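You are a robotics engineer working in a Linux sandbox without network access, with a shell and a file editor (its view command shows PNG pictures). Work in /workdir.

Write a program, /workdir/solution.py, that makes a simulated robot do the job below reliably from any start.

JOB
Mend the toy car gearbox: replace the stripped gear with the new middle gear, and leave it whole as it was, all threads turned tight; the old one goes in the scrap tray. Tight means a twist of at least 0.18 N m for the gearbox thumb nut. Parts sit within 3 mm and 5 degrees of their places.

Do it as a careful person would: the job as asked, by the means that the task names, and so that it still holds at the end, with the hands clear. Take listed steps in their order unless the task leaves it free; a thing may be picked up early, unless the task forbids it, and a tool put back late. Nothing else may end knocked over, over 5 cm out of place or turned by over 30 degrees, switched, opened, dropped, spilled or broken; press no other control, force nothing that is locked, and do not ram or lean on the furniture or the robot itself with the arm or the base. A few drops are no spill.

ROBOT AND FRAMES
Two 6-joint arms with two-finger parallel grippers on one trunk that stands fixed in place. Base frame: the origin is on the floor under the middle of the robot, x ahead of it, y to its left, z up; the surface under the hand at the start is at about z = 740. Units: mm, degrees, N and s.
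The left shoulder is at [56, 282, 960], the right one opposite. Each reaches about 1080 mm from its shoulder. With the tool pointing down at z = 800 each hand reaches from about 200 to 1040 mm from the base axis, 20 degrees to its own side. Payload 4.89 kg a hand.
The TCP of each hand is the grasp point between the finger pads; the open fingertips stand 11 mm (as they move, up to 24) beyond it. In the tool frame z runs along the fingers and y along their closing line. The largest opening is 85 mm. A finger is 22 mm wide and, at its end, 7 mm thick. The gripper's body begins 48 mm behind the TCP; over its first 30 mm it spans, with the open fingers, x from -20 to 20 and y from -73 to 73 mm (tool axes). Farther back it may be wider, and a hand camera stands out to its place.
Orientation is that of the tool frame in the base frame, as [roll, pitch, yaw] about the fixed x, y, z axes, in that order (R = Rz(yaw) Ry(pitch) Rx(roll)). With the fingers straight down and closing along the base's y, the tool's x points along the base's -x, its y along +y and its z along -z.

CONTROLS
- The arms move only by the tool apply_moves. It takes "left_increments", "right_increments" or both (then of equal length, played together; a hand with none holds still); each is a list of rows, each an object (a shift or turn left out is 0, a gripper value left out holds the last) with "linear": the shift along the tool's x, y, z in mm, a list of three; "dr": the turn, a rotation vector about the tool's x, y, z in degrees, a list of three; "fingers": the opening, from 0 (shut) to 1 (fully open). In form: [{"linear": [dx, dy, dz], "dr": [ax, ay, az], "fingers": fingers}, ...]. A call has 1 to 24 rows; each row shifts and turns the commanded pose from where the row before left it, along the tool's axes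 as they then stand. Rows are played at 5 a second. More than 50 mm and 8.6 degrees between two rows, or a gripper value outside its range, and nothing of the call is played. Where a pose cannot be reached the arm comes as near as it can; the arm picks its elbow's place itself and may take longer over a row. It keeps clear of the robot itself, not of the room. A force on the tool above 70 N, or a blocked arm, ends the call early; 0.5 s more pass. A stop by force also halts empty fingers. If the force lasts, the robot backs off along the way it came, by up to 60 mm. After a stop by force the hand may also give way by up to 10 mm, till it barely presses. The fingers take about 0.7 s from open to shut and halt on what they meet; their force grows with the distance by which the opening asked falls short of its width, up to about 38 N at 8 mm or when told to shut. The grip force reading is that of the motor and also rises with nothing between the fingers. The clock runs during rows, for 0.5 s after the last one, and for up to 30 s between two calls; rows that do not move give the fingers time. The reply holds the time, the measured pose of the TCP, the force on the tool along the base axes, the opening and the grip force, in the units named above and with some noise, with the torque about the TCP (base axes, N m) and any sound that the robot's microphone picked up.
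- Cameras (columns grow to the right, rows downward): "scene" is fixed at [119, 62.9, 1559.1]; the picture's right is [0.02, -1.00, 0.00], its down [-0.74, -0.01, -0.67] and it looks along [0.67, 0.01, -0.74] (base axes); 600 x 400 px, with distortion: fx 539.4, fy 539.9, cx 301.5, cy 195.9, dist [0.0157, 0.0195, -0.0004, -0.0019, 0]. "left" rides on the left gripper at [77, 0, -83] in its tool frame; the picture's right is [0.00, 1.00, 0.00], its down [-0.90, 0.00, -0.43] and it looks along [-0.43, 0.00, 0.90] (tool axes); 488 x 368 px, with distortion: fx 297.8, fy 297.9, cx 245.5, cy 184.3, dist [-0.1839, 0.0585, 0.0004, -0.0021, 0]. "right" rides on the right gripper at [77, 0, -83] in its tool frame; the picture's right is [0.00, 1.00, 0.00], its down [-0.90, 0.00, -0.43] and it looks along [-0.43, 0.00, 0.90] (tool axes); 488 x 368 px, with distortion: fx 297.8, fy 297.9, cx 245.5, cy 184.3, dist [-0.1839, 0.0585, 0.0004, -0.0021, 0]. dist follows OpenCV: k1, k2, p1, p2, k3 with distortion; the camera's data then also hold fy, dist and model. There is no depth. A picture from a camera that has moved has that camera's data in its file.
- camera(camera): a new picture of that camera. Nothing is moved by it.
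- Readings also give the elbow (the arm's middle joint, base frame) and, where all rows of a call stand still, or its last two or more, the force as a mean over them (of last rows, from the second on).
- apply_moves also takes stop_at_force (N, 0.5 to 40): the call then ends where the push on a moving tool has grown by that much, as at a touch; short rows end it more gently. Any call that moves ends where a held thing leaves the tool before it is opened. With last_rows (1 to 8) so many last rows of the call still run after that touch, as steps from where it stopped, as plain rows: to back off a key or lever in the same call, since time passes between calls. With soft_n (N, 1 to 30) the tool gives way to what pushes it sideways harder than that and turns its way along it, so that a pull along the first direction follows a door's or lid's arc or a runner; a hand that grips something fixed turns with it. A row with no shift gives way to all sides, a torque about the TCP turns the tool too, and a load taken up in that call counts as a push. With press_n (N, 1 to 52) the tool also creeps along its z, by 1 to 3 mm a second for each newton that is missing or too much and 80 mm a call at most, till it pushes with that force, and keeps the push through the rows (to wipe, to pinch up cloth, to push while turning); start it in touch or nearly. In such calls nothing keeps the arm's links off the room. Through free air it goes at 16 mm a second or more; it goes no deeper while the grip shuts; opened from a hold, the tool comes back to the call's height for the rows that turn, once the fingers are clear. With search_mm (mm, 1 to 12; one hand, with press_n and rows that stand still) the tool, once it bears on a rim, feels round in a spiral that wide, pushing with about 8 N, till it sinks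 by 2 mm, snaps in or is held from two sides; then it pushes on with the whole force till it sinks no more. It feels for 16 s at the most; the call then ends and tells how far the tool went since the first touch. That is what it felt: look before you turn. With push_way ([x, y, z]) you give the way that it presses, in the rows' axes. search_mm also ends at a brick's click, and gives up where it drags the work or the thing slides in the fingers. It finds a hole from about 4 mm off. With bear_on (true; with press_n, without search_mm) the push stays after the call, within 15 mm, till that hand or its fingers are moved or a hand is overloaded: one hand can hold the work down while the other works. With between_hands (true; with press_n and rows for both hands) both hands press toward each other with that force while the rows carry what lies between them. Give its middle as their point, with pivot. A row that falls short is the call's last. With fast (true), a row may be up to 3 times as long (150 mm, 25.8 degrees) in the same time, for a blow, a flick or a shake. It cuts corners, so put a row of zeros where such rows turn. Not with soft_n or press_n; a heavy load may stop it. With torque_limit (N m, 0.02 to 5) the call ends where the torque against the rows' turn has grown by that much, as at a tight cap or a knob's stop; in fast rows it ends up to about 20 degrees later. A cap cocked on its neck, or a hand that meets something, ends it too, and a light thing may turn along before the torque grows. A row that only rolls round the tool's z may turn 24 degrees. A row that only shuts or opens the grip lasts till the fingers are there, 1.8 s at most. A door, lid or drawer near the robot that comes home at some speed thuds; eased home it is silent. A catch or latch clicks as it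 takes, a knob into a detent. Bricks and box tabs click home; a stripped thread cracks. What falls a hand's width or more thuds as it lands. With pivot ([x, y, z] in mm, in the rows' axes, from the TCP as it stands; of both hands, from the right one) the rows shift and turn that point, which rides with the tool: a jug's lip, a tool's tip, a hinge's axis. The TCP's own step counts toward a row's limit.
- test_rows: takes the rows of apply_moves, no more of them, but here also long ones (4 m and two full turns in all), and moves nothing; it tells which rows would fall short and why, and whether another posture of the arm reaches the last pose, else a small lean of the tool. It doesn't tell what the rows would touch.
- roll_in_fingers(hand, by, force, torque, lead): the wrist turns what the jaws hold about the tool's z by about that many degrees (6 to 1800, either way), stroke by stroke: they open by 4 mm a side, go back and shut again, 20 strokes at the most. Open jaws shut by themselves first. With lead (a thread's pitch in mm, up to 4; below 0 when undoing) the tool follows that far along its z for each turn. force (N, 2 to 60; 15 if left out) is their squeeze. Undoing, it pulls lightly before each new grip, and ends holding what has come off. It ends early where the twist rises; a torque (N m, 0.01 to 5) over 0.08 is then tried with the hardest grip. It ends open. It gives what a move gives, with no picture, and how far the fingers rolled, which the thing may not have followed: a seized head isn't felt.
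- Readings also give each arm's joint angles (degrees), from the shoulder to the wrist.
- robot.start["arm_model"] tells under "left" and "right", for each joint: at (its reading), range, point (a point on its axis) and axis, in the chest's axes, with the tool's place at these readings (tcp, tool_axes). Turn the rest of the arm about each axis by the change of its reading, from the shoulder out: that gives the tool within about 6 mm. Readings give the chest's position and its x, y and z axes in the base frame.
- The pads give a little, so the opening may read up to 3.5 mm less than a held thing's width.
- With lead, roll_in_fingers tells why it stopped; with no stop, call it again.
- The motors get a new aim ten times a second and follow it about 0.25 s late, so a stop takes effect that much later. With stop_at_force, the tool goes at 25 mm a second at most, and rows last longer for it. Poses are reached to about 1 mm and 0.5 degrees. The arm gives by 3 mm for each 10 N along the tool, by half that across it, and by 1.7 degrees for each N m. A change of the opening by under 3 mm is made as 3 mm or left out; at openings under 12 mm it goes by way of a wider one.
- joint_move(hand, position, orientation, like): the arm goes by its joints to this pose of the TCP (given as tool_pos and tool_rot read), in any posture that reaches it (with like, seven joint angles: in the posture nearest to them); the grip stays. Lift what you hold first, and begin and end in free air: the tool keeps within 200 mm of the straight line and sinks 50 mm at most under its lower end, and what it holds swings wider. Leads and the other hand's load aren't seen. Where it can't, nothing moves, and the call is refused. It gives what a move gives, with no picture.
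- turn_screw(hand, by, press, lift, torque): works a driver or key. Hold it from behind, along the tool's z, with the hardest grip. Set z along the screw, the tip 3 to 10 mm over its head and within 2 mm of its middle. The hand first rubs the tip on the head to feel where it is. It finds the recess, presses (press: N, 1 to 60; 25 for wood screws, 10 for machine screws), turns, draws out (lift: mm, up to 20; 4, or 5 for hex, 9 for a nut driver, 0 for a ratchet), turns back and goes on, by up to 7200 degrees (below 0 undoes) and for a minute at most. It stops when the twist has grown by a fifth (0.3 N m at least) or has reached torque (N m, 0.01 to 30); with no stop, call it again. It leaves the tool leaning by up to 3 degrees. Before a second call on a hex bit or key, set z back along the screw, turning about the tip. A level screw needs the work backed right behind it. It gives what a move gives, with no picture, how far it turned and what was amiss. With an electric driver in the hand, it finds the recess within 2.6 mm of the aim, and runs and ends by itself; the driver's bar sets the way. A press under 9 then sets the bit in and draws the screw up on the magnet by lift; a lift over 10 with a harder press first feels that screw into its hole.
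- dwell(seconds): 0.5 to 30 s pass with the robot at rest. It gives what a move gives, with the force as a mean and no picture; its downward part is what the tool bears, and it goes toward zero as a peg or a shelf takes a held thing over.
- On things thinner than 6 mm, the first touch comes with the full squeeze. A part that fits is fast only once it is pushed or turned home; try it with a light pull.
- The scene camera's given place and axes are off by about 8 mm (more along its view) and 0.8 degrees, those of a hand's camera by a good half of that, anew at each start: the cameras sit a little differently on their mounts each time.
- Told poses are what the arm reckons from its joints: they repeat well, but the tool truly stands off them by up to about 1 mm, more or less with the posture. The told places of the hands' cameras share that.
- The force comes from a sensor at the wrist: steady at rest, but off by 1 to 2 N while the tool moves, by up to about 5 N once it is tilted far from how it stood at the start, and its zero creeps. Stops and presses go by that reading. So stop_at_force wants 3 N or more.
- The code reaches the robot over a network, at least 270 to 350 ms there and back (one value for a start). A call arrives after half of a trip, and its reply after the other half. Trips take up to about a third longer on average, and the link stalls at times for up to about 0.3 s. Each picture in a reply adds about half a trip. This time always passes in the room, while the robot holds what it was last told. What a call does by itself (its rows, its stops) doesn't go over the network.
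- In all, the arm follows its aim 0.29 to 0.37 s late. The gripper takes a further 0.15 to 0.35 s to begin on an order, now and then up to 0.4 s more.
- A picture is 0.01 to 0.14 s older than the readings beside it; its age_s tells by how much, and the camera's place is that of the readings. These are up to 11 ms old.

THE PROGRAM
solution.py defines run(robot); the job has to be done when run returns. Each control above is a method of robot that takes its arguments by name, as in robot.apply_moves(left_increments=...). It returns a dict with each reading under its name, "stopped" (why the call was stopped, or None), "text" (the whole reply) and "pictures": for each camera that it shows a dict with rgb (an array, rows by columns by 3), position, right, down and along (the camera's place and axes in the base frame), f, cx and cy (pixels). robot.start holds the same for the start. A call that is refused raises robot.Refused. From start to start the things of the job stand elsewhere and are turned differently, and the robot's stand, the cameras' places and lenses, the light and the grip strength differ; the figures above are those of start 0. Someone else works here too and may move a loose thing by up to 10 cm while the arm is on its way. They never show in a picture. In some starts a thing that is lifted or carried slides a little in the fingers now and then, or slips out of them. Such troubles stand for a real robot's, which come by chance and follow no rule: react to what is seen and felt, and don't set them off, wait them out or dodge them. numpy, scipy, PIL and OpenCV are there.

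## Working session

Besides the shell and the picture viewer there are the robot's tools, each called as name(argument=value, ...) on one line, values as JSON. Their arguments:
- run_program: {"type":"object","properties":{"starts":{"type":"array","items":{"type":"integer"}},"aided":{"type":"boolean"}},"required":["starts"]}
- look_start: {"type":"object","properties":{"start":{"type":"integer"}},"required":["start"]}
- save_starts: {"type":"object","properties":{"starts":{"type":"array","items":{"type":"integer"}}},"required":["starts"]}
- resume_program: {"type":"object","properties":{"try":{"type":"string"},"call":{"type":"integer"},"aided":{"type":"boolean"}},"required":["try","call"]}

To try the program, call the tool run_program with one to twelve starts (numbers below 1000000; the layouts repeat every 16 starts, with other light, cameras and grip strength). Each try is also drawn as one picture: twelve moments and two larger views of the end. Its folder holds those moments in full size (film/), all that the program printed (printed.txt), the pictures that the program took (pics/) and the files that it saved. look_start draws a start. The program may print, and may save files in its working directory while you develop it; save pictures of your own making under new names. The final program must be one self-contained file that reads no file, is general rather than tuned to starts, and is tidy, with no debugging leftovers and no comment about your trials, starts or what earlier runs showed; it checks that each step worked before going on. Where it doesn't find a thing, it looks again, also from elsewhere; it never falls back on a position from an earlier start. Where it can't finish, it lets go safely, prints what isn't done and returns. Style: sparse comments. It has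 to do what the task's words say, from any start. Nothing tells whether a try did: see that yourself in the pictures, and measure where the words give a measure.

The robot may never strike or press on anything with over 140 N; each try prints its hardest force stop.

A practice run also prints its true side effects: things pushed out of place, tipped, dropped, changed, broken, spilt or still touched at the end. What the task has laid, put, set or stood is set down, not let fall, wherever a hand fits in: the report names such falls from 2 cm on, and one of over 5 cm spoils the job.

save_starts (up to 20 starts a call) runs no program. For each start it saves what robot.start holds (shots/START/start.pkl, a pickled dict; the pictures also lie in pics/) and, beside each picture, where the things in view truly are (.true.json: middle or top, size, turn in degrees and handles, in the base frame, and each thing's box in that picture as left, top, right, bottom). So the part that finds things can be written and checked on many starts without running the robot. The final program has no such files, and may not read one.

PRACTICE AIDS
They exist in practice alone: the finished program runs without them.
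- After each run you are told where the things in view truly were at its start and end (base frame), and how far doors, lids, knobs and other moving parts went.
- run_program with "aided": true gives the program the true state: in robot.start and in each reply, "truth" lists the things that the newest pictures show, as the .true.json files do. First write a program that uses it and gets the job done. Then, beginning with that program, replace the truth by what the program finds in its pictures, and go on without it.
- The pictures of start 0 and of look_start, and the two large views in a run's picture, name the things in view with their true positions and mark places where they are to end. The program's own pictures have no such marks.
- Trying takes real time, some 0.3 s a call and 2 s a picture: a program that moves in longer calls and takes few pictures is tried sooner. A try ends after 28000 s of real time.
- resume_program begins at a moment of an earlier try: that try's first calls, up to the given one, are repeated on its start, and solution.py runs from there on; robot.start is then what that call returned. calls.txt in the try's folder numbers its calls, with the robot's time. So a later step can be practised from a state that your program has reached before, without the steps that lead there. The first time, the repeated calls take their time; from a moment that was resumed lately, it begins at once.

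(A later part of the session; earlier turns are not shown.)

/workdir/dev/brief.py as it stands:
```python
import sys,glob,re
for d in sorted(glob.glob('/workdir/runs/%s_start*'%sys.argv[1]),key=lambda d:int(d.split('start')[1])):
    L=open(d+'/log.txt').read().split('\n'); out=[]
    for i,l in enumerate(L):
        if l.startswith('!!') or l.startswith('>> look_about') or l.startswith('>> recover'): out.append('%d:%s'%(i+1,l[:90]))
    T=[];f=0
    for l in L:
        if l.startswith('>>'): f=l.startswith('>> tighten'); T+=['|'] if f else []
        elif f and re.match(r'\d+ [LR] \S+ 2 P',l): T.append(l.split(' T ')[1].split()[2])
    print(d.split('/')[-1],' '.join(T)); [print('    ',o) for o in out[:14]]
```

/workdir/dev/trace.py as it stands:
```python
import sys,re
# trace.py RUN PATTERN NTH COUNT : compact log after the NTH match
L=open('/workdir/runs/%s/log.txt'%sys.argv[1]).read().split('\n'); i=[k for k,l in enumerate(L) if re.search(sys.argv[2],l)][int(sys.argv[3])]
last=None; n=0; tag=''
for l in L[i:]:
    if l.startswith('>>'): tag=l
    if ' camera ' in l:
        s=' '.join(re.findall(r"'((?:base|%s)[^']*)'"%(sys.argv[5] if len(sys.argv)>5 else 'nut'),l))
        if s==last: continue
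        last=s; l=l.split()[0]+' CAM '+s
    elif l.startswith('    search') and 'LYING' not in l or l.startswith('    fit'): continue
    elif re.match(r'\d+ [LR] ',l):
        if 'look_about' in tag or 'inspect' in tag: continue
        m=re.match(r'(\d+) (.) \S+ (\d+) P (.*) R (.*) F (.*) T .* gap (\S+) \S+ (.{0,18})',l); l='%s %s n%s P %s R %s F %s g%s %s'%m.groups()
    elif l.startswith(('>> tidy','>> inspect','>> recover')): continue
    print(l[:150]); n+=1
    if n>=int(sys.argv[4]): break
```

```bash
cd /workdir; python3 dev/brief.py 035; python3 dev/trace.py 035_start127 '## inject' 0 70
```

```text
035_start123 
     75:!! set_aside Setback('the thumb nut slipped out of the fingers')
     79:>> recover thumb nut
     86:>> look_about right thumb nut
     189:!! set_aside Setback('the thumb nut slipped out of the fingers')
     193:>> recover thumb nut
     200:>> look_about right thumb nut
     253:!! recover Setback('the thumb nut lay on its side')
     257:>> recover thumb nut
     264:>> look_about right thumb nut
     567:!! put_in Setback('the thumb nut slipped out of the fingers')
     571:>> recover thumb nut
     578:>> look_about right thumb nut
     669:!! run_down Setback('the fingers did not get hold of the thumb nut')
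     673:>> recover thumb nut
035_start124 | 0.22 0.15 0.32 | 0.18 0.29
     79:!! set_aside Setback('the thumb nut slipped out of the fingers')
     83:>> recover thumb nut
     90:>> look_about right thumb nut
     175:!! set_aside Setback('the thumb nut slipped out of the fingers')
     179:>> recover thumb nut
     186:>> look_about right thumb nut
     466:!! put_in Setback('the thumb nut slipped out of the fingers')
     470:>> recover thumb nut
     477:>> look_about right thumb nut
     600:!! put_in Setback('the thumb nut slipped out of the fingers')
     604:>> recover thumb nut
     611:>> look_about right thumb nut
035_start127 
     75:!! set_aside Setback('the thumb nut slipped out of the fingers')
     79:>> recover thumb nut
     87:>> look_about right thumb nut
     113:!! take_hold Setback('the fingers did not get hold of the thumb nut')
     117:>> recover thumb nut
     124:>> look_about right thumb nut
     212:!! set_aside Setback('the thumb nut slipped out of the fingers')
     216:>> recover thumb nut
     224:>> look_about right thumb nut
     264:!! recover Setback('the thumb nut lay on its side')
     268:>> recover thumb nut
     275:>> look_about right thumb nut
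     315:!! recover Setback('the thumb nut lay on its side')
     319:>> recover thumb nut
035_start131 | 0.25 0.27 0.37 | 0.24 0.35
     78:!! set_aside Setback('the thumb nut slipped out of the fingers')
     82:>> recover thumb nut
     90:>> look_about left thumb nut
     151:>> look_about left gearbox
     205:!! set_aside Setback('the thumb nut slipped out of the fingers')
     209:>> recover thumb nut
     217:>> look_about left thumb nut
     257:!! recover Setback('the thumb nut lay on its side')
     261:>> recover thumb nut
     268:>> look_about left thumb nut
     305:!! recover Setback('the thumb nut lay on its side')
     309:>> recover thumb nut
     316:>> look_about left thumb nut
     353:!! recover Setback('the thumb nut lay on its side')
035_start209 
     78:!! set_aside Setback('the thumb nut slipped out of the fingers')
     82:>> recover thumb nut
     89:>> look_about right thumb nut
     195:!! set_aside Setback('the thumb nut slipped out of the fingers')
     199:>> recover thumb nut
     206:>> look_about right thumb nut
     333:!! set_aside Setback('the drive gear slipped out of the fingers')
     337:>> recover drive gear
     338:>> look_about right drive gear
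     565:!! put_in Setback('the thumb nut slipped out of the fingers')
     569:>> recover thumb nut
     576:>> look_about right thumb nut
     651:!! run_down Setback('the fingers did not get hold of the thumb nut')
     655:>> recover thumb nut
035_start218 
     76:!! set_aside Setback('the thumb nut slipped out of the fingers')
     80:>> recover thumb nut
     88:>> look_about right thumb nut
     109:!! take_hold Setback('the fingers did not get hold of the thumb nut')
     113:>> recover thumb nut
     120:>> look_about right thumb nut
     141:!! take_hold Setback('the fingers did not get hold of the thumb nut')
     145:>> recover thumb nut
     152:>> look_about right thumb nut
     173:!! take_hold Setback('the fingers did not get hold of the thumb nut')
     177:>> recover thumb nut
     184:>> look_about right thumb nut
     205:!! take_hold Setback('the fingers did not get hold of the thumb nut')
     209:>> recover thumb nut
## inject thumb nut 1 11
59 R n4 P 581.7 -93.3 835.9 R 179.9 0.0 -8.7 F -0.51 0.36 0.01 g0.0 injected drop 
!! set_aside Setback('the thumb nut slipped out of the fingers')
60 R n3 P 581.7 -93.3 835.9 R 179.9 0.0 -8.7 F -0.52 0.33 0.02 g40.0  
61 R n4 P 581.9 -93.1 878.2 R 179.9 0.0 -8.7 F -0.4 0.0 -0.8 g40.0  
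64 CAM base 567 -25 766 y-172 t0 nut 560 15 793 y-172 t0 nut 567 -91 751 y19 t44
>> look_about right thumb nut
    search LYING_NUT -> (566.8 -93.5 740.0 y102.0 t0.0) score 0.60
    search LYING_NUT -> (555.8 -101.5 785.0 y-84.0 t0.0) score 0.23
    tumble NUT (567.8 -93.5 749.0 y-19.0 t0.0) -> (566.3 -90.0 749.0 y-17.4 t25.1) score 0.92
>> take_hold right thumb nut
71 R n18 P 572.1 -119.9 813.5 R 158.4 12.7 -139.9 F 0.5 -0.2 0.8 g52.4  
72 R n3 P 572.0 -119.9 813.5 R 158.4 12.7 -139.8 F 0.55 -0.25 0.75 g52.4  
73 R n8 P 570.4 -109.7 791.5 R 158.3 12.8 -139.8 F 0.2 -0.4 1.8 g52.4 stopped in row 7 (
74 R n3 P 570.3 -110.0 792.1 R 158.2 12.8 -139.8 F -0.06 -0.95 2.32 g48.8  
75 R n4 P 570.1 -110.1 833.6 R 158.3 12.7 -139.8 F 0.5 -0.2 0.3 g48.4  
!! take_hold Setback('the fingers did not get hold of the thumb nut')
76 R n3 P 570.2 -110.1 833.5 R 158.3 12.7 -139.8 F 0.45 -0.27 0.16 g48.4  
77 R n4 P 570.3 -110.3 876.0 R 158.3 12.7 -139.8 F 0.6 -0.2 0.3 g48.4  
79 CAM base 567 -24 766 y-172 t0 nut 560 15 793 y-172 t0 nut 567 -91 751 y19 t44
>> look_about right thumb nut
    search LYING_NUT -> (567.3 -93.0 740.0 y102.0 t0.0) score 0.62
    search LYING_NUT -> (580.3 -102.0 785.0 y6.0 t0.0) score 0.24
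    tumble NUT (568.3 -94.0 749.0 y-17.4 t0.0) -> (566.3 -89.5 749.0 y-20.4 t27.2) score 0.91
>> take_hold right thumb nut
86 R n11 P 571.1 -122.1 813.8 R -179.2 27.1 -80.3 F 0.5 -0.1 0.9 g52.4  
87 R n3 P 571.0 -122.1 813.8 R -179.2 27.1 -80.3 F 0.6 -0.29 0.77 g52.4  
88 R n8 P 568.9 -109.1 788.4 R -179.2 27.1 -80.3 F 0.55 -0.37 0.69 g52.4  
89 R n8 P 567.8 -101.1 772.6 R -179.2 27.1 -80.3 F 0.72 -0.36 0.84 g52.4  
90 R n3 P 567.7 -101.1 772.6 R -179.2 27.1 -80.3 F 0.8 -0.36 0.78 g26.0  
>> lift right thumb nut
91 R n9 P 568.3 -101.8 818.5 R -179.2 27.1 -80.3 F 0.9 -0.3 0.2 g26.0  
>> set_aside right
92 R n9 P 596.9 -132.2 780.7 R 180.0 -0.1 -80.5 F -0.5 0.6 0.6 g26.0  
>> touch_down right
93 R n12 P 596.7 -132.2 773.9 R 180.0 -0.1 -80.5 F 0.2 0.4 0.3 g26.0 stopped in row 6 (
94 R n9 P 596.6 -132.2 773.9 R 180.0 -0.1 -80.5 F -0.2 0.5 0.4 g26.0 stopped in row 3 (
    above 7.6
>> let_go right
95 R n3 P 596.7 -132.2 773.8 R 180.0 -0.1 -80.5 F -0.23 0.31 0.34 g39.6  
96 R n4 P 596.4 -132.2 815.8 R 180.0 -0.1 -80.5 F -0.1 0.4 -0.3 g39.6  
98 CAM base 567 -24 766 y-172 t0 nut 560 15 793 y-172 t0 nut 595 -127 748 y20 t0
>> take_hold right thumb nut
99 R n4 P 560.5 15.8 856.4 R -179.8 0.0 -171.7 F -0.2 -0.2 0.1 g40.4  
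101 R n3 P 560.5 15.6 856.5 R -179.8 0.1 -171.7 F -0.05 -0.08 0.16 g40.4  
102 R n8 P 561.0 16.0 828.9 R -179.8 0.1 -171.7 F -0.11 0.32 0.4 g40.0  
103 R n2 P 561.5 15.0 828.9 R 179.7 -0.2 -172.3 F -0.3 0.5 0.5 g40.4  
104 R n2 P 560.8 16.1 829.1 R 179.7 -0.2 -171.7 F -0.4 0.2 0.1 g40.4  
105 R n2 P 561.5 15.2 828.9 R 179.7 -0.2 -171.7 F -0.4 0.3 0.0 g40.4  
106 R n7 P 561.5 14.9 814.6 R -179.8 0.1 -172.2 F -0.12 0.01 0.37 g40.0  
107 R n3 P 561.5 15.1 814.8 R -179.9 0.1 -172.2 F -0.23 0.45 0.6 g24.8  
>> unscrew right thumb nut
108 R n12 P 561.0 15.5 815.1 R 180.0 -0.2 41.3 F -0.04 -0.09 0.05 g34.0  
109 R n4 P 561.0 15.5 815.1 R 180.0 -0.2 41.3 F -1.96 -1.51 8.92 g24.8  
110 R n9 P 560.8 15.3 815.2 R -180.0 -0.2 89.2 F -1.2 1.6 0.2 g24.8  
111 R n12 P 560.8 15.6 816.1 R -180.0 -0.1 17.4 F -0.1 1.0 2.8 g24.8  
112 R n19 P 560.8 15.1 816.1 R 179.9 0.0 41.2 F -0.11 0.32 0.19 g34.0  
113 R n4 P 560.7 15.3 816.3 R 180.0 -0.1 41.2 F -0.56 0.89 0.53 g26.0  
114 R n14 P 561.3 15.7 816.9 R 180.0 -0.1 17.4 F 0.1 0.8 2.8 g26.0  
115 R n19 P 560.5 15.3 817.4 R 180.0 -0.1 41.2 F 0.21 0.2 0.19 g34.0  
116 R n4 P 560.5 15.4 817.5 R -179.9 -0.1 41.3 F 0.26 0.55 0.22 g25.6  
117 R n14 P 561.3 15.5 818.6 R -179.9 -0.1 17.3 F 1.9 1.5 2.5 g25.6  
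118 R n19 P 561.4 15.6 817.5 R -180.0 0.0 41.2 F -0.15 0.12 0.37 g34.4  
119 R n4 P 561.3 15.8 817.6 R -180.0 -0.1 41.2 F -0.64 0.73 0.51 g25.2  
120 R n14 P 561.1 15.6 818.7 R -179.9 0.1 17.3 F 0.1 0.6 0.3 g25.2  
121 R n19 P 561.3 15.6 818.9 R 179.9 0.1 41.4 F 0.02 0.3 0.03 g34.0  
122 R n4 P 561.3 15.8 819.0 R 179.9 0.1 41.5 F 0.01 0.65 0.31 g26.0  
123 R n14 P 561.1 15.7 819.9 R 179.9 0.0 17.5 F 1.8 1.6 2.6 g26.0  
124 R n20 P 561.4 15.1 819.4 R 180.0 -0.1 41.3 F 0.07 -0.01 -0.05 g34.0  
125 R n4 P 561.4 15.2 819.5 R -179.9 -0.1 41.3 F -0.37 0.75 0.25 g25.6  
```

```bash
cd /workdir; python3 dev/trace.py 035_start127 '## inject' 1 50; echo ------; python3 dev/trace.py 035_start123 '## inject' 1 42
```

```text
## inject thumb nut 3 15
136 R n6 P 511.5 42.4 828.0 R 179.9 -0.1 17.1 F 0.31 0.23 0.02 g0.0 injected drop 
!! set_aside Setback('the thumb nut slipped out of the fingers')
137 R n3 P 511.4 42.4 828.0 R 179.9 -0.1 17.1 F 0.3 0.26 0.0 g40.0  
138 R n4 P 511.5 42.5 870.0 R 179.9 -0.1 17.1 F 0.0 0.5 -0.4 g40.0  
141 CAM base 569 -24 766 y-170 t0 nut 526 38 752 y8 t90 nut 595 -127 748 y20 t0
>> look_about right thumb nut
    search LYING_NUT -> (525.6 41.4 740.0 y96.0 t0.0) score 0.79
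    search LYING_NUT -> (537.6 30.4 785.0 y-120.0 t0.0) score 0.24
>> stand_up thumb nut
>> take_hold right thumb nut
148 R n24 P 518.9 46.0 837.8 R -179.8 -0.1 162.8 F -0.3 0.2 0.7 g52.4  
149 R n10 P 523.1 47.0 813.5 R -179.8 0.0 96.1 F -0.3 0.2 0.7 g52.4  
150 R n3 P 523.0 47.0 813.5 R -179.8 0.0 96.2 F -0.12 0.15 0.6 g52.4  
151 R n8 P 522.8 46.6 785.0 R 179.8 -0.2 96.2 F 0.03 0.29 0.59 g52.4  
152 R n2 P 522.9 46.6 785.1 R 179.8 -0.3 95.7 F -0.2 0.4 0.7 g52.4  
153 R n2 P 522.0 45.9 785.1 R 179.8 -0.3 96.2 F 0.2 0.4 0.4 g52.4  
154 R n2 P 522.0 45.9 785.0 R 179.8 -0.2 96.2 F 0.2 0.4 0.6 g52.4  
155 R n8 P 522.2 46.8 767.3 R -179.7 0.0 96.2 F 0.15 0.22 0.5 g52.4  
156 R n3 P 522.2 46.8 767.4 R -179.7 0.0 96.2 F 0.14 0.2 0.6 g26.0  
>> lift right thumb nut
157 R n4 P 522.4 46.9 779.1 R -179.7 0.0 96.2 F -0.1 0.6 -0.4 g26.0  
>> set_aside right
158 R n15 P 475.9 68.0 780.6 R 180.0 0.4 -173.9 F 0.5 0.2 -0.2 g26.0  
>> touch_down right
159 R n12 P 476.1 67.8 767.2 R 180.0 0.4 -174.0 F 0.2 0.1 1.3 g26.0 stopped in row 9 (
    above 0.7
>> let_go right
160 R n3 P 476.1 67.8 767.2 R 180.0 0.4 -174.0 F 0.29 0.21 0.82 g40.4  
161 R n4 P 475.3 68.1 809.1 R -179.7 -0.1 -174.0 F -0.1 0.2 -0.4 g40.8  
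!! recover Setback('the thumb nut lay on its side')
162 R n3 P 475.3 68.1 809.0 R -179.7 -0.1 -174.0 F -0.06 0.25 -0.4 g40.8  
163 R n4 P 475.4 68.2 851.5 R -179.7 -0.1 -174.0 F 0.1 0.4 -0.4 g40.8  
165 CAM base 569 -24 766 y-170 t0 nut 485 69 752 y95 t90 nut 595 -127 748 y20 t0
>> look_about right thumb nut
    search LYING_NUT -> (480.5 69.0 740.0 y-174.0 t0.0) score 0.78
    search LYING_NUT -> (494.5 61.0 785.0 y-162.0 t0.0) score 0.22
>> stand_up thumb nut
>> take_hold right thumb nut
172 R n8 P 460.2 66.7 810.7 R -174.5 -19.2 -9.8 F -0.1 0.2 0.8 g51.6  
173 R n3 P 460.2 66.8 808.7 R -174.5 -19.2 -9.8 F 0.04 0.0 0.98 g51.6  
174 R n8 P 469.3 68.2 783.0 R -174.5 -19.2 -9.8 F -0.29 0.14 0.74 g51.6  
175 R n2 P 470.0 67.6 783.1 R -174.5 -19.2 -9.8 F -0.4 0.3 0.5 g52.0  
176 R n2 P 468.7 67.7 783.2 R -174.5 -19.2 -9.8 F 0.1 0.2 0.6 g52.0  
177 R n2 P 469.4 68.2 783.4 R -174.5 -19.2 -10.3 F -0.1 0.1 0.5 g52.0  
178 R n8 P 475.6 68.6 766.5 R -174.5 -19.2 -10.3 F -0.07 0.01 0.52 g51.6  
179 R n3 P 475.2 68.5 767.9 R -174.5 -19.3 -10.3 F -0.62 -0.3 2.53 g27.6  
>> lift right thumb nut
180 R n4 P 475.2 68.6 783.8 R -174.6 -19.2 -10.3 F -0.1 -0.1 -0.1 g27.6  
>> set_aside right
------
## inject thumb nut 3 12
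125 R n6 P 601.3 -163.5 829.3 R -180.0 0.1 -31.5 F -0.21 0.27 0.23 g0.0 injected drop 
!! set_aside Setback('the thumb nut slipped out of the fingers')
126 R n3 P 601.3 -163.5 829.3 R -180.0 0.2 -31.5 F -0.2 0.28 0.24 g39.9  
127 R n4 P 601.1 -163.3 871.7 R -180.0 0.1 -31.5 F -0.4 0.5 -0.6 g39.9  
129 CAM base 651 -222 766 y-139 t0 nut 552 -144 752 y-39 t90 nut 837 -102 748 y-118 t180
>> look_about right thumb nut
    search LYING_NUT -> (550.2 -146.4 740.0 y-132.0 t0.0) score 0.82
    search LYING_NUT -> (561.2 -157.4 785.0 y-126.0 t0.0) score 0.22
>> stand_up thumb nut
>> take_hold right thumb nut
142 R n16 P 536.2 -162.1 808.4 R -179.8 19.8 -132.0 F -0.1 0.5 1.1 g52.5  
143 R n3 P 536.2 -162.0 808.5 R -179.8 19.8 -132.0 F 0.08 0.38 0.86 g52.5  
144 R n8 P 543.0 -154.4 782.3 R -180.0 20.3 -132.0 F -0.9 0.18 0.78 g52.5  
145 R n2 P 542.5 -155.3 782.4 R -180.0 20.3 -132.0 F -1.8 0.0 0.5 g52.5  
146 R n2 P 543.0 -154.2 782.3 R -180.0 20.3 -132.0 F -1.5 -0.1 0.0 g52.5  
147 R n2 P 543.0 -154.2 782.3 R -180.0 20.3 -132.0 F -1.6 -0.2 0.1 g52.5  
148 R n8 P 546.6 -150.1 765.7 R -179.9 19.7 -132.0 F -1.15 1.03 0.54 g52.5  
149 R n3 P 546.4 -150.2 766.4 R -179.9 19.8 -132.0 F -2.14 0.74 1.67 g26.0  
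>> lift right thumb nut
150 R n4 P 546.4 -150.4 781.8 R -179.9 19.7 -132.0 F -2.0 1.5 -1.0 g26.0  
151 R n15 P 550.1 -146.6 794.5 R 179.8 -0.1 -49.6 F -0.9 0.7 0.3 g26.0  
152 R n9 P 550.0 -146.4 795.3 R 179.7 -56.8 -49.5 F -0.3 1.4 1.6 g26.0  
153 R n21 P 549.9 -146.4 762.7 R 179.7 -56.8 -49.6 F -1.0 1.4 3.2 g26.0 stopped in row 19 
>> let_go right
154 R n3 P 549.8 -146.4 762.7 R 179.6 -56.8 -49.5 F -0.76 1.14 1.71 g40.3  
155 R n4 P 549.9 -146.3 804.4 R 179.7 -56.8 -49.5 F -0.1 0.9 1.7 g40.3  
!! recover Setback('the thumb nut lay on its side')
156 R n3 P 549.9 -146.3 804.3 R 179.7 -56.8 -49.5 F -0.22 0.9 1.76 g40.3  
157 R n4 P 550.6 -146.8 846.4 R 179.7 -56.8 -49.5 F -0.6 1.0 2.1 g40.3  
159 CAM base 651 -222 766 y-139 t0 nut 554 -152 748 y74 t0 nut 837 -102 748 y-118 t180
>> look_about right thumb nut
>> take_hold right cover
168 R n4 P 698.4 -179.5 879.8 R 179.8 -0.2 -139.0 F -0.8 0.8 0.5 g58.0  
170 R n4 P 698.2 -179.6 859.0 R 179.8 -0.1 -139.1 F -0.83 0.9 0.45 g58.0  
171 R n8 P 698.3 -179.6 831.8 R -179.8 0.0 -139.0 F 0.31 0.0 1.17 g58.0  
172 R n7 P 698.7 -179.5 817.4 R -179.8 0.0 -139.0 F -0.91 0.7 0.59 g58.0  
173 R n3 P 698.7 -179.5 817.6 R -179.7 0.0 -139.1 F -1.05 0.76 0.79 g36.8  
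>> lift right cover
174 R n13 P 698.7 -179.5 884.8 R 179.8 0.2 -139.1 F -1.0 0.4 -3.5 g36.8  
>> set_aside right
176 R n4 P 677.6 -168.9 884.2 R 179.9 0.0 -134.1 F -0.1 0.6 -2.8 g36.8  
```

```bash
cd /workdir; python3 dev/trace.py 035_start127 '## inject' 1 260 | grep -E "CAM|LYING.*740|gap|g2[0-9]|>> s" | cut -c1-110 | awk 'NR>14' | head -60; echo ------; python3 dev/trace.py 035_start123 '## inject' 2 120 | grep -vE "n2 P" | cut -c1-120 | head -90
```

```text
181 R n24 P 475.4 67.8 783.5 R -179.7 0.0 -162.3 F 0.1 0.3 0.4 g27.6  
182 R n17 P 475.5 67.7 783.3 R 179.9 0.1 80.6 F 0.1 0.2 0.1 g27.6  
183 R n13 P 475.8 67.9 770.4 R 179.9 0.1 80.6 F 0.4 0.6 0.8 g27.6 stopped in row 10 
189 CAM base 569 -24 766 y-170 t0 nut 477 66 752 y-175 t90 nut 595 -127 748 y20 t0
    search LYING_NUT -> (476.8 62.5 740.0 y-84.0 t0.0) score 0.79
>> stand_up thumb nut
203 R n3 P 477.9 57.8 767.7 R 174.8 19.5 -100.2 F 1.93 -0.91 3.42 g27.6  
204 R n4 P 477.5 57.7 783.9 R 174.6 19.3 -100.2 F 0.6 -0.2 0.1 g27.6  
>> set_aside right
205 R n16 P 475.4 68.1 781.0 R 179.9 -0.1 -9.4 F -0.4 0.1 -0.2 g27.6  
206 R n12 P 475.6 68.2 769.7 R 179.9 -0.1 -9.5 F 0.2 0.3 1.1 g27.6 stopped in row 9 (
212 CAM base 569 -24 766 y-170 t0 nut 479 68 752 y-86 t90 nut 595 -127 748 y20 t0
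    search LYING_NUT -> (482.5 68.8 740.0 y6.0 t0.0) score 0.79
>> stand_up thumb nut
226 R n3 P 487.7 69.5 767.5 R 175.0 19.1 -9.9 F 0.31 2.42 2.09 g27.6  
227 R n4 P 487.3 69.1 782.7 R 174.6 19.4 -10.1 F 0.3 0.7 -0.6 g27.6  
>> set_aside right
228 R n24 P 480.3 68.5 780.4 R 180.0 0.2 -162.2 F 0.1 0.3 0.1 g27.6  
229 R n17 P 475.4 68.2 781.4 R 179.7 -0.2 80.9 F -0.3 0.2 -0.3 g27.6  
230 R n12 P 475.5 68.2 769.8 R 179.8 -0.2 81.0 F 0.3 0.5 0.5 g27.6 stopped in row 9 (
236 CAM base 569 -24 766 y-170 t0 nut 475 71 752 y3 t90 nut 595 -127 748 y20 t0
    search LYING_NUT -> (473.8 73.5 740.0 y96.0 t0.0) score 0.80
>> stand_up thumb nut
250 R n3 P 473.8 79.5 767.6 R 174.9 -19.4 -68.0 F 0.91 1.53 3.45 g28.0  
251 R n4 P 472.7 78.6 782.6 R 174.8 -19.4 -68.0 F -0.2 0.8 -0.7 g28.0  
>> set_aside right
252 R n10 P 476.2 67.5 781.8 R 180.0 0.4 -24.0 F 0.2 0.5 -0.2 g28.0  
253 R n12 P 476.6 67.8 770.2 R 180.0 0.4 -24.0 F 0.1 0.2 1.1 g28.0 stopped in row 9 (
259 CAM base 569 -24 766 y-170 t0 nut 474 70 752 y48 t90 nut 595 -127 748 y20 t0
    search LYING_NUT -> (471.6 71.6 740.0 y138.0 t0.0) score 0.79
>> stand_up thumb nut
273 R n3 P 468.0 74.8 766.3 R -180.0 -20.0 -42.0 F -0.27 0.9 0.48 g26.0  
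274 R n4 P 468.0 75.0 781.8 R 179.9 -20.0 -42.0 F -0.5 0.6 -0.8 g26.0  
>> set_aside right
275 R n11 P 475.8 68.4 780.1 R -179.7 0.0 2.9 F -0.1 0.4 -0.4 g26.0  
276 R n12 P 475.8 68.4 768.9 R -179.7 0.0 2.9 F -0.2 0.0 1.0 g26.0 stopped in row 8 (
283 CAM base 569 -24 766 y-170 t0 nut 473 68 752 y93 t90 nut 595 -127 748 y20 t0
    search LYING_NUT -> (469.5 67.5 740.0 y-174.0 t0.0) score 0.78
>> stand_up thumb nut
294 R n3 P 464.3 66.7 767.8 R -174.8 -19.4 -9.8 F -1.63 -1.21 3.49 g27.6  
295 R n4 P 464.4 66.2 783.2 R -174.8 -19.4 -9.8 F 0.2 0.3 -0.6 g27.6  
>> set_aside right
296 R n24 P 471.4 66.8 780.8 R 179.8 -0.3 -166.4 F -0.1 0.3 0.4 g27.6  
297 R n16 P 476.1 68.0 781.8 R -179.9 0.1 81.4 F 0.0 0.0 -0.1 g27.6  
298 R n12 P 476.4 68.5 769.9 R -179.9 0.1 81.4 F 0.4 0.3 1.0 g27.2 stopped in row 8 (
304 CAM base 569 -24 766 y-170 t0 nut 477 65 752 y-179 t90 nut 595 -127 748 y20 t0
    search LYING_NUT -> (476.2 62.1 740.0 y-90.0 t0.0) score 0.79
>> stand_up thumb nut
318 R n3 P 476.8 57.2 766.5 R 179.7 19.9 -90.1 F 0.77 -0.53 1.44 g26.0  
319 R n4 P 476.5 57.0 782.3 R 179.7 19.9 -90.1 F 1.0 -0.2 0.0 g26.0  
>> set_aside right
320 R n17 P 475.2 67.6 780.6 R 180.0 -0.3 -0.2 F 0.5 -0.2 -0.2 g26.0  
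321 R n12 P 475.3 67.5 768.7 R -180.0 -0.3 -0.3 F 0.3 -0.1 0.9 g26.0 stopped in row 9 (
328 CAM base 569 -24 766 y-170 t0 nut 478 67 752 y-90 t90 nut 595 -127 748 y20 t0
    search LYING_NUT -> (481.7 67.6 740.0 y0.0 t0.0) score 0.80
>> stand_up thumb nut
339 R n3 P 486.6 68.6 767.4 R 175.0 19.4 -15.8 F 0.63 2.34 3.2 g28.0  
340 R n4 P 486.1 68.0 782.7 R 174.6 19.4 -15.9 F 0.7 0.6 -0.5 g28.0  
>> set_aside right
341 R n24 P 480.6 67.2 779.9 R -180.0 -0.2 -172.3 F 0.5 0.5 -0.3 g28.0  
------
## inject thumb nut 7 24
329 R n10 P 769.0 -164.9 799.2 R -179.9 0.0 -136.7 F -0.46 0.87 -0.32 g0.0 injected drop 
!! put_in Setback('the thumb nut slipped out of the fingers')
330 R n3 P 769.0 -164.9 799.2 R -179.9 0.0 -136.7 F -0.47 0.81 -0.33 g39.9  
331 R n4 P 769.1 -165.0 841.6 R -179.9 0.0 -136.7 F -0.2 0.7 0.0 g39.9  
333 CAM 
>> look_about right thumb nut
    search LYING_NUT -> (789.3 -127.9 740.0 y138.0 t0.0) score 0.57
    search LYING_NUT -> (801.3 -139.9 785.0 y42.0 t0.0) score 0.22
    tumble NUT (789.3 -128.9 740.0 y-31.8 t0.0) -> (788.8 -128.4 742.0 y-31.4 t5.0) score 0.93
>> take_hold right thumb nut
346 R n5 P 794.0 -131.9 813.1 R 178.5 4.7 -46.6 F -0.6 1.1 -0.5 g52.5  
347 R n3 P 793.9 -131.8 813.3 R 178.5 4.7 -46.6 F -0.69 0.7 -0.48 g52.5  
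348 R n8 P 792.4 -130.1 785.6 R 178.5 4.7 -46.6 F -0.57 0.37 0.35 g52.5  
349 R n9 P 790.4 -129.5 767.8 R 178.0 4.5 -46.6 F -0.57 0.47 0.54 g52.5  
350 R n3 P 790.5 -129.5 767.9 R 178.0 4.5 -46.6 F -0.51 0.51 0.55 g25.6  
>> lift right thumb nut
351 R n4 P 791.4 -129.3 780.0 R 178.0 4.5 -46.6 F -0.6 0.5 -0.1 g25.6  
>> set_aside right
352 R n8 P 836.0 -148.5 800.7 R 179.9 0.0 -46.6 F -1.1 0.8 -0.2 g25.6  
>> touch_down right
353 R n22 P 836.1 -148.6 768.8 R 179.9 0.0 -46.6 F -0.5 -0.1 0.7 g25.6 stopped in row 19 
    above 2.8
>> let_go right
354 R n3 P 836.0 -148.6 768.8 R 179.9 0.0 -46.6 F -0.65 0.11 0.48 g40.3  
355 R n4 P 836.0 -148.3 810.6 R 179.9 0.0 -46.6 F -0.2 0.9 -0.6 g40.3  
357 CAM base 651 -222 766 y-139 t0 nut 554 -152 748 y74 t0 nut 836 -149 748 y-114 t180
>> put_in thumb nut
>> take_hold right thumb nut
358 R n9 P 836.0 -148.2 811.6 R 179.8 -0.2 -136.3 F 0.1 0.8 -0.2 g39.7  
360 R n3 P 834.7 -150.8 812.4 R 179.8 -0.1 -136.3 F -0.18 0.7 0.3 g39.7  
361 R n8 P 834.5 -150.8 784.1 R 179.8 -0.1 -136.3 F -0.4 0.48 0.39 g39.7  
365 R n7 P 834.6 -150.8 770.2 R -179.7 0.0 -136.3 F -0.71 1.15 1.15 g39.7  
366 R n3 P 834.7 -150.8 770.4 R 179.8 -0.1 -136.3 F -0.59 0.12 0.39 g26.0  
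>> lift right thumb nut
367 R n4 P 834.8 -150.7 783.3 R 179.8 -0.1 -136.3 F -0.8 1.1 -0.2 g26.0  
368 R n24 P 686.7 -246.4 835.5 R 179.9 0.3 -138.8 F -0.4 1.0 -0.2 g26.0  
370 CAM base 651 -222 766 y-139 t0 nut 554 -152 748 y74 t0 nut 678 -251 814 y-117 t180
>> touch_down right
371 R n14 P 676.8 -252.8 823.6 R 179.9 0.2 -138.8 F 0.1 0.5 0.9 g26.0 stopped in row 9 (
372 R n8 P 676.8 -252.8 823.6 R 179.9 0.2 -138.8 F -0.4 0.3 1.1 g26.0 stopped in row 3 (
    above 6.9
373 R n6 P 676.9 -252.8 823.6 R 179.9 0.2 -138.8 F -2.17 0.16 9.09 g26.0  
>> run_down right thumb nut
374 R n11 P 676.2 -253.4 820.4 R 179.8 -0.2 -9.2 F -0.67 0.72 0.15 g34.9  
375 R n4 P 676.3 -253.6 819.3 R 179.8 -0.2 -8.7 F -0.69 0.61 0.48 g0.0  
376 R n3 P 676.2 -253.6 819.3 R 179.8 -0.2 -8.7 F -0.71 0.58 0.61 g48.3  
377 R n4 P 676.7 -253.6 861.3 R -179.9 0.2 -8.7 F -0.6 0.8 0.5 g48.3  
!! run_down Setback('the fingers did not get hold of the thumb nut')
378 R n3 P 676.7 -253.5 861.2 R -179.9 0.2 -8.7 F -0.58 0.78 0.52 g48.3  
379 R n4 P 676.5 -253.7 903.3 R -179.9 0.1 -8.7 F -0.3 0.7 0.0 g48.3  
381 CAM base 651 -222 766 y-139 t0 nut 554 -152 748 y74 t0 nut 711 -299 752 y94 t90
>> look_about right thumb nut
    search LYING_NUT -> (707.8 -299.8 740.0 y-174.0 t0.0) score 0.81
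    search LYING_NUT -> (720.8 -286.8 785.0 y-36.0 t0.0) score 0.21
>> stand_up thumb nut
>> take_hold right thumb nut
394 R n24 P 709.4 -294.5 811.7 R 179.9 0.0 141.0 F 0.4 -0.4 0.7 g52.5  
395 R n3 P 709.4 -294.5 811.9 R 179.9 0.0 141.1 F 0.0 -0.04 0.84 g52.5  
396 R n8 P 709.6 -294.5 784.1 R 179.9 0.0 141.1 F -0.02 0.75 1.06 g52.5  
400 R n8 P 709.1 -293.9 765.9 R 179.9 0.0 141.1 F 0.12 0.36 -0.19 g52.5  
401 R n3 P 709.1 -293.9 766.1 R 179.9 0.0 141.1 F 0.14 0.24 -0.08 g26.0  
>> lift right thumb nut
402 R n3 P 708.9 -294.0 777.5 R 179.9 0.0 141.1 F 0.1 0.6 -0.7 g26.0  
>> set_aside right
403 R n21 P 819.8 -163.8 778.9 R -179.8 -0.1 -129.0 F -0.3 1.1 0.4 g26.0  
>> touch_down right
404 R n12 P 820.2 -163.9 766.1 R -179.8 -0.1 -129.1 F -0.8 1.5 1.1 g26.0 stopped in row 10 
    above 0.9
>> let_go right
405 R n3 P 820.2 -163.9 766.1 R -179.8 -0.1 -129.1 F -0.91 1.36 0.09 g39.7  
406 R n4 P 819.8 -164.4 808.1 R -179.7 -0.1 -129.1 F -0.5 0.8 0.3 g39.7  
!! recover Setback('the thumb nut lay on its side')
407 R n3 P 819.8 -164.5 808.0 R -179.7 -0.1 -129.1 F -0.31 0.74 0.13 g39.7  
408 R n4 P 820.0 -164.5 850.0 R 179.8 -0.1 -129.1 F 0.4 0.7 -0.1 g39.7  
410 CAM base 651 -222 766 y-139 t0 nut 554 -152 748 y74 t0 nut 822 -160 752 y-172 t90
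>> look_about right thumb nut
    search LYING_NUT -> (818.5 -159.8 740.0 y126.0 t0.0) score 0.63
    search LYING_NUT -> (832.5 -173.8 785.0 y18.0 t0.0) score 0.21
>> stand_up thumb nut
>> take_hold right thumb nut
417 R n12 P 806.2 -142.5 808.8 R 179.9 19.9 126.2 F -0.8 1.2 1.9 g52.5  
418 R n3 P 806.1 -142.6 808.8 R 179.9 19.9 126.2 F -0.86 1.14 1.65 g52.5  
419 R n8 P 811.6 -150.9 783.0 R 179.9 19.9 126.2 F 0.13 1.02 2.44 g52.5  
420 R n8 P 814.9 -155.7 765.7 R 179.9 19.9 126.2 F 0.08 1.33 1.85 g52.5  
421 R n3 P 814.7 -155.6 766.7 R 179.9 20.0 126.2 F -0.31 1.35 2.28 g28.3  
>> lift right thumb nut
422 R n4 P 815.4 -155.5 782.2 R 179.9 19.9 126.2 F -0.6 1.2 1.6 g28.3  
423 R n24 P 818.7 -159.3 794.2 R 179.9 -0.2 -80.8 F -1.0 1.1 0.5 g28.3  
424 R n1 P 818.7 -159.2 794.2 R 179.9 -0.2 -80.8 F -0.79 1.02 0.55 g28.3  
```

```bash
cd /workdir; grep -n "camera" runs/035_start131/log.txt | grep -o "^[0-9]*:[0-9]* camera\|'base[^']*'" | paste -sd' ' | sed 's/ \([0-9]*:[0-9]* camera\)/\n\1/g' | awk '{k=$3" "$4" "$5" "$6" "$7; if(k!=p && $3!="")print; p=k}' | head -30; cat runs/035_start131/printed.txt | head -30
```

```text
5:4 camera 'base 736 18 766 y44 t0'
86:67 camera 'base 737 18 766 y46 t0'
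147:96 camera 'base 715 8 766 y13 t0'
213:145 camera 'base 713 7 766 y16 t0'
518:311 camera 'base 712 8 766 y16 t0'
587:348 camera 'base 711 7 766 y16 t0'
631:372 camera 'base 712 8 766 y16 t0'
724:431 camera 'base 711 7 766 y16 t0'
833:503 camera 'base 708 7 766 y13 t0'
948:579 camera 'base 709 7 766 y12 t0'
the thumb nut slipped out of the fingers; trying again
the thumb nut slipped out of the fingers; trying again
the thumb nut lay on its side; trying again
the thumb nut lay on its side; trying again
the thumb nut lay on its side; trying again
the thumb nut slipped out of the fingers; trying again
the thumb nut slipped out of the fingers; trying again
```

```bash
cd /workdir; sed -n 76,150p runs/035_start131/log.txt | cut -c1-230 | grep -v "^    search\|^    fit"
```

```text
## inject thumb nut 0 11
62 L 190.3 3 P 696.8 60.7 836.3 R 179.9 0.0 -44.3 F -0.03 0.3 -0.37 T 0.02 -0.04 0.04 gap 0.0 28.8 injected drop 
!! set_aside Setback('the thumb nut slipped out of the fingers')
>> tidy 
63 L 192.6 3 P 696.7 60.7 836.2 R 179.9 0.0 -44.3 F 0.0 0.29 -0.38 T 0.01 -0.02 0.05 gap 40.0 0.1  
64 L 194.5 4 P 697.1 60.5 878.8 R 179.9 0.0 -44.3 F -0.1 -0.4 -0.8 T 0.07 -0.03 0.01 gap 40.0 0.1  
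>> recover thumb nut
>> inspect left gearbox
65 L 201.0 24 P 721.5 35.1 876.0 R 180.0 -0.1 147.1 F 0.0 0.3 -0.6 T -0.02 -0.01 0.02 gap 85.3 0.0  
66 L 205.1 15 P 736.6 19.9 874.4 R -179.8 -0.1 44.7 F -0.2 0.0 -0.3 T 0.0 -0.03 0.03 gap 85.3 0.1  
67 camera left ['base 737 18 766 y46 t0', 'middl 807 -141 750 y-28 t0', 'drive 772 55 782 y46 t0', 'cover 737 18 793 y46 t0', 'nut 766 -9 793 y46 t0', 'nut 709 47 799 y-145 t0', 'scrap 930 120 751 y90 t0']
>> look_about left thumb nut
68 L 207.6 4 P 696.7 61.2 899.6 R 179.8 -0.1 41.3 F 0.2 -0.5 -0.4 T 0.09 0.01 0.01 gap 85.3 0.1  
69 camera left ['base 737 18 766 y46 t0', 'middl 807 -141 750 y-28 t0', 'drive 772 55 782 y46 t0', 'cover 737 18 793 y46 t0', 'nut 766 -9 793 y46 t0', 'nut 709 47 799 y-145 t0', 'scrap 930 120 751 y90 t0']
70 L 212.9 18 P 696.5 60.8 899.5 R 179.8 -0.2 161.0 F -0.5 0.2 -0.7 T 0.02 -0.09 0.01 gap 85.3 0.0  
71 camera left ['base 737 18 766 y46 t0', 'middl 807 -141 750 y-28 t0', 'drive 772 55 782 y46 t0', 'cover 737 18 793 y46 t0', 'nut 766 -9 793 y46 t0', 'nut 709 47 799 y-145 t0', 'scrap 930 120 751 y90 t0']
72 L 218.4 19 P 696.6 60.6 899.8 R -180.0 0.2 -78.8 F -0.1 -0.1 -0.3 T 0.03 -0.03 0.02 gap 85.3 0.2  
73 camera left ['base 737 18 766 y46 t0', 'middl 807 -141 750 y-28 t0', 'drive 772 55 782 y46 t0', 'cover 737 18 793 y46 t0', 'nut 766 -9 793 y46 t0', 'nut 709 47 799 y-145 t0', 'scrap 930 120 751 y90 t0']
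    tumble NUT (708.7 46.8 794.0 y-12.6 t0.0) -> (709.2 47.8 794.0 y-12.8 t6.4) score 0.94
>> inspect left gearbox
74 L 225.2 24 P 725.9 30.5 881.6 R -179.9 0.0 112.2 F -0.5 0.4 -0.3 T -0.04 -0.09 0.02 gap 85.3 0.1  
75 L 228.2 10 P 736.3 18.8 874.1 R 179.7 0.0 46.2 F -0.4 0.2 -0.5 T -0.02 -0.07 0.03 gap 85.3 0.2  
76 camera left ['base 737 18 766 y46 t0', 'middl 807 -141 750 y-28 t0', 'drive 772 55 782 y46 t0', 'cover 737 18 793 y46 t0', 'nut 766 -9 793 y46 t0', 'nut 709 47 799 y-145 t0', 'scrap 930 120 751 y90 t0']
>> take_hold left thumb nut
77 L 231.6 4 P 707.6 46.8 856.7 R 179.8 0.0 46.2 F 0.3 -0.3 -0.3 T 0.06 0.03 0.03 gap 40.5 0.1  
78 camera left ['base 737 18 766 y46 t0', 'middl 807 -141 750 y-28 t0', 'drive 772 55 782 y46 t0', 'cover 737 18 793 y46 t0', 'nut 766 -9 793 y46 t0', 'nut 709 47 799 y-145 t0', 'scrap 930 120 751 y90 t0']
79 L 233.8 3 P 707.5 46.7 856.6 R 179.8 0.0 46.2 F 0.11 -0.28 -0.14 T 0.07 0.01 0.03 gap 40.5 0.0  
80 L 236.5 8 P 708.3 47.2 829.2 R 179.8 0.0 46.2 F -0.17 -0.09 -0.51 T 0.04 -0.03 0.02 gap 40.5 0.1  
81 L 237.9 2 P 708.3 47.1 829.1 R -179.7 0.1 45.7 F -0.6 -0.1 -0.1 T 0.02 -0.09 0.03 gap 40.5 0.0  
82 L 239.4 2 P 708.6 45.5 829.1 R -179.7 0.1 46.2 F -0.5 -0.1 -0.4 T 0.02 -0.08 0.03 gap 40.5 0.1  
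83 L 240.9 2 P 708.4 47.1 829.0 R -179.7 0.1 46.2 F -0.1 0.1 -0.3 T 0.01 -0.02 0.02 gap 40.5 0.2  
84 L 243.4 7 P 708.5 47.0 814.5 R -179.7 0.1 46.2 F 0.01 0.08 -0.22 T 0.0 0.0 0.01 gap 40.5 0.0  
85 L 245.7 3 P 708.4 47.1 814.6 R 179.8 0.0 46.2 F -0.04 0.02 -0.31 T 0.06 -0.02 0.01 gap 25.7 35.3  
>> unscrew left thumb nut
86 L 248.6 8 P 708.2 46.9 820.8 R -179.8 -0.3 -7.6 F 0.04 -0.38 -0.48 T 0.03 -0.01 -0.01 gap 34.3 0.1  
87 L 250.9 4 P 708.3 47.1 820.9 R -179.8 -0.3 -7.6 F 0.51 0.36 -0.25 T 0.09 0.0 0.01 gap 25.7 35.8  
88 L 254.8 14 P 707.8 46.9 820.9 R 179.9 -0.1 -32.3 F -0.7 -0.2 -0.2 T 0.06 -0.04 -0.17 gap 24.8 35.1  
89 L 256.9 5 P 708.2 46.8 825.4 R 179.9 -0.1 -31.9 F -0.2 0.04 -1.31 T 0.04 -0.04 0.01 gap 24.8 36.3  
>> lift left thumb nut
90 L 258.5 3 P 708.0 46.6 836.2 R 179.9 -0.1 -31.9 F 0.0 -0.2 -1.1 T 0.05 -0.02 0.02 gap 24.8 35.6  
>> set_aside left
91 L 262.2 10 P 652.0 75.9 798.8 R 179.9 0.0 -76.6 F 0.0 -0.1 -0.7 T 0.04 -0.02 0.01 gap 24.8 36.2  
>> touch_down left
92 L 266.6 19 P 652.3 75.6 770.0 R 179.9 0.0 -76.6 F 0.0 -0.2 0.7 T 0.04 -0.03 0.03 gap 24.8 36.0 stopped in row 18 (left hand): the force on the tool changed by as much as was asked; the commanded pose now lies on the row's line,
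    above 0.0
>> let_go left
93 L 268.7 3 P 652.3 75.6 770.0 R 179.8 0.0 -76.6 F -0.22 -0.06 0.02 T 0.02 -0.05 0.03 gap 40.0 0.1  
94 L 270.6 4 P 651.8 75.9 812.0 R 179.8 0.0 -76.6 F 0.0 -0.4 -0.9 T 0.08 -0.02 -0.01 gap 40.0 0.1  
>> take_hold left thumb nut
95 L 274.5 14 P 766.2 -9.0 857.8 R 179.9 -0.1 -133.6 F -0.6 0.4 -0.5 T -0.05 -0.08 0.01 gap 40.0 0.1  
96 camera left ['base 715 8 766 y13 t0', 'middl 807 -141 750 y-28 t0', 'drive 765 19 782 y13 t0', 'cover 715 8 793 y13 t0', 'nut 725 -31 793 y13 t0', 'nut 652 76 748 y139 t0', 'scrap 930 120 751 y90 t0']
```

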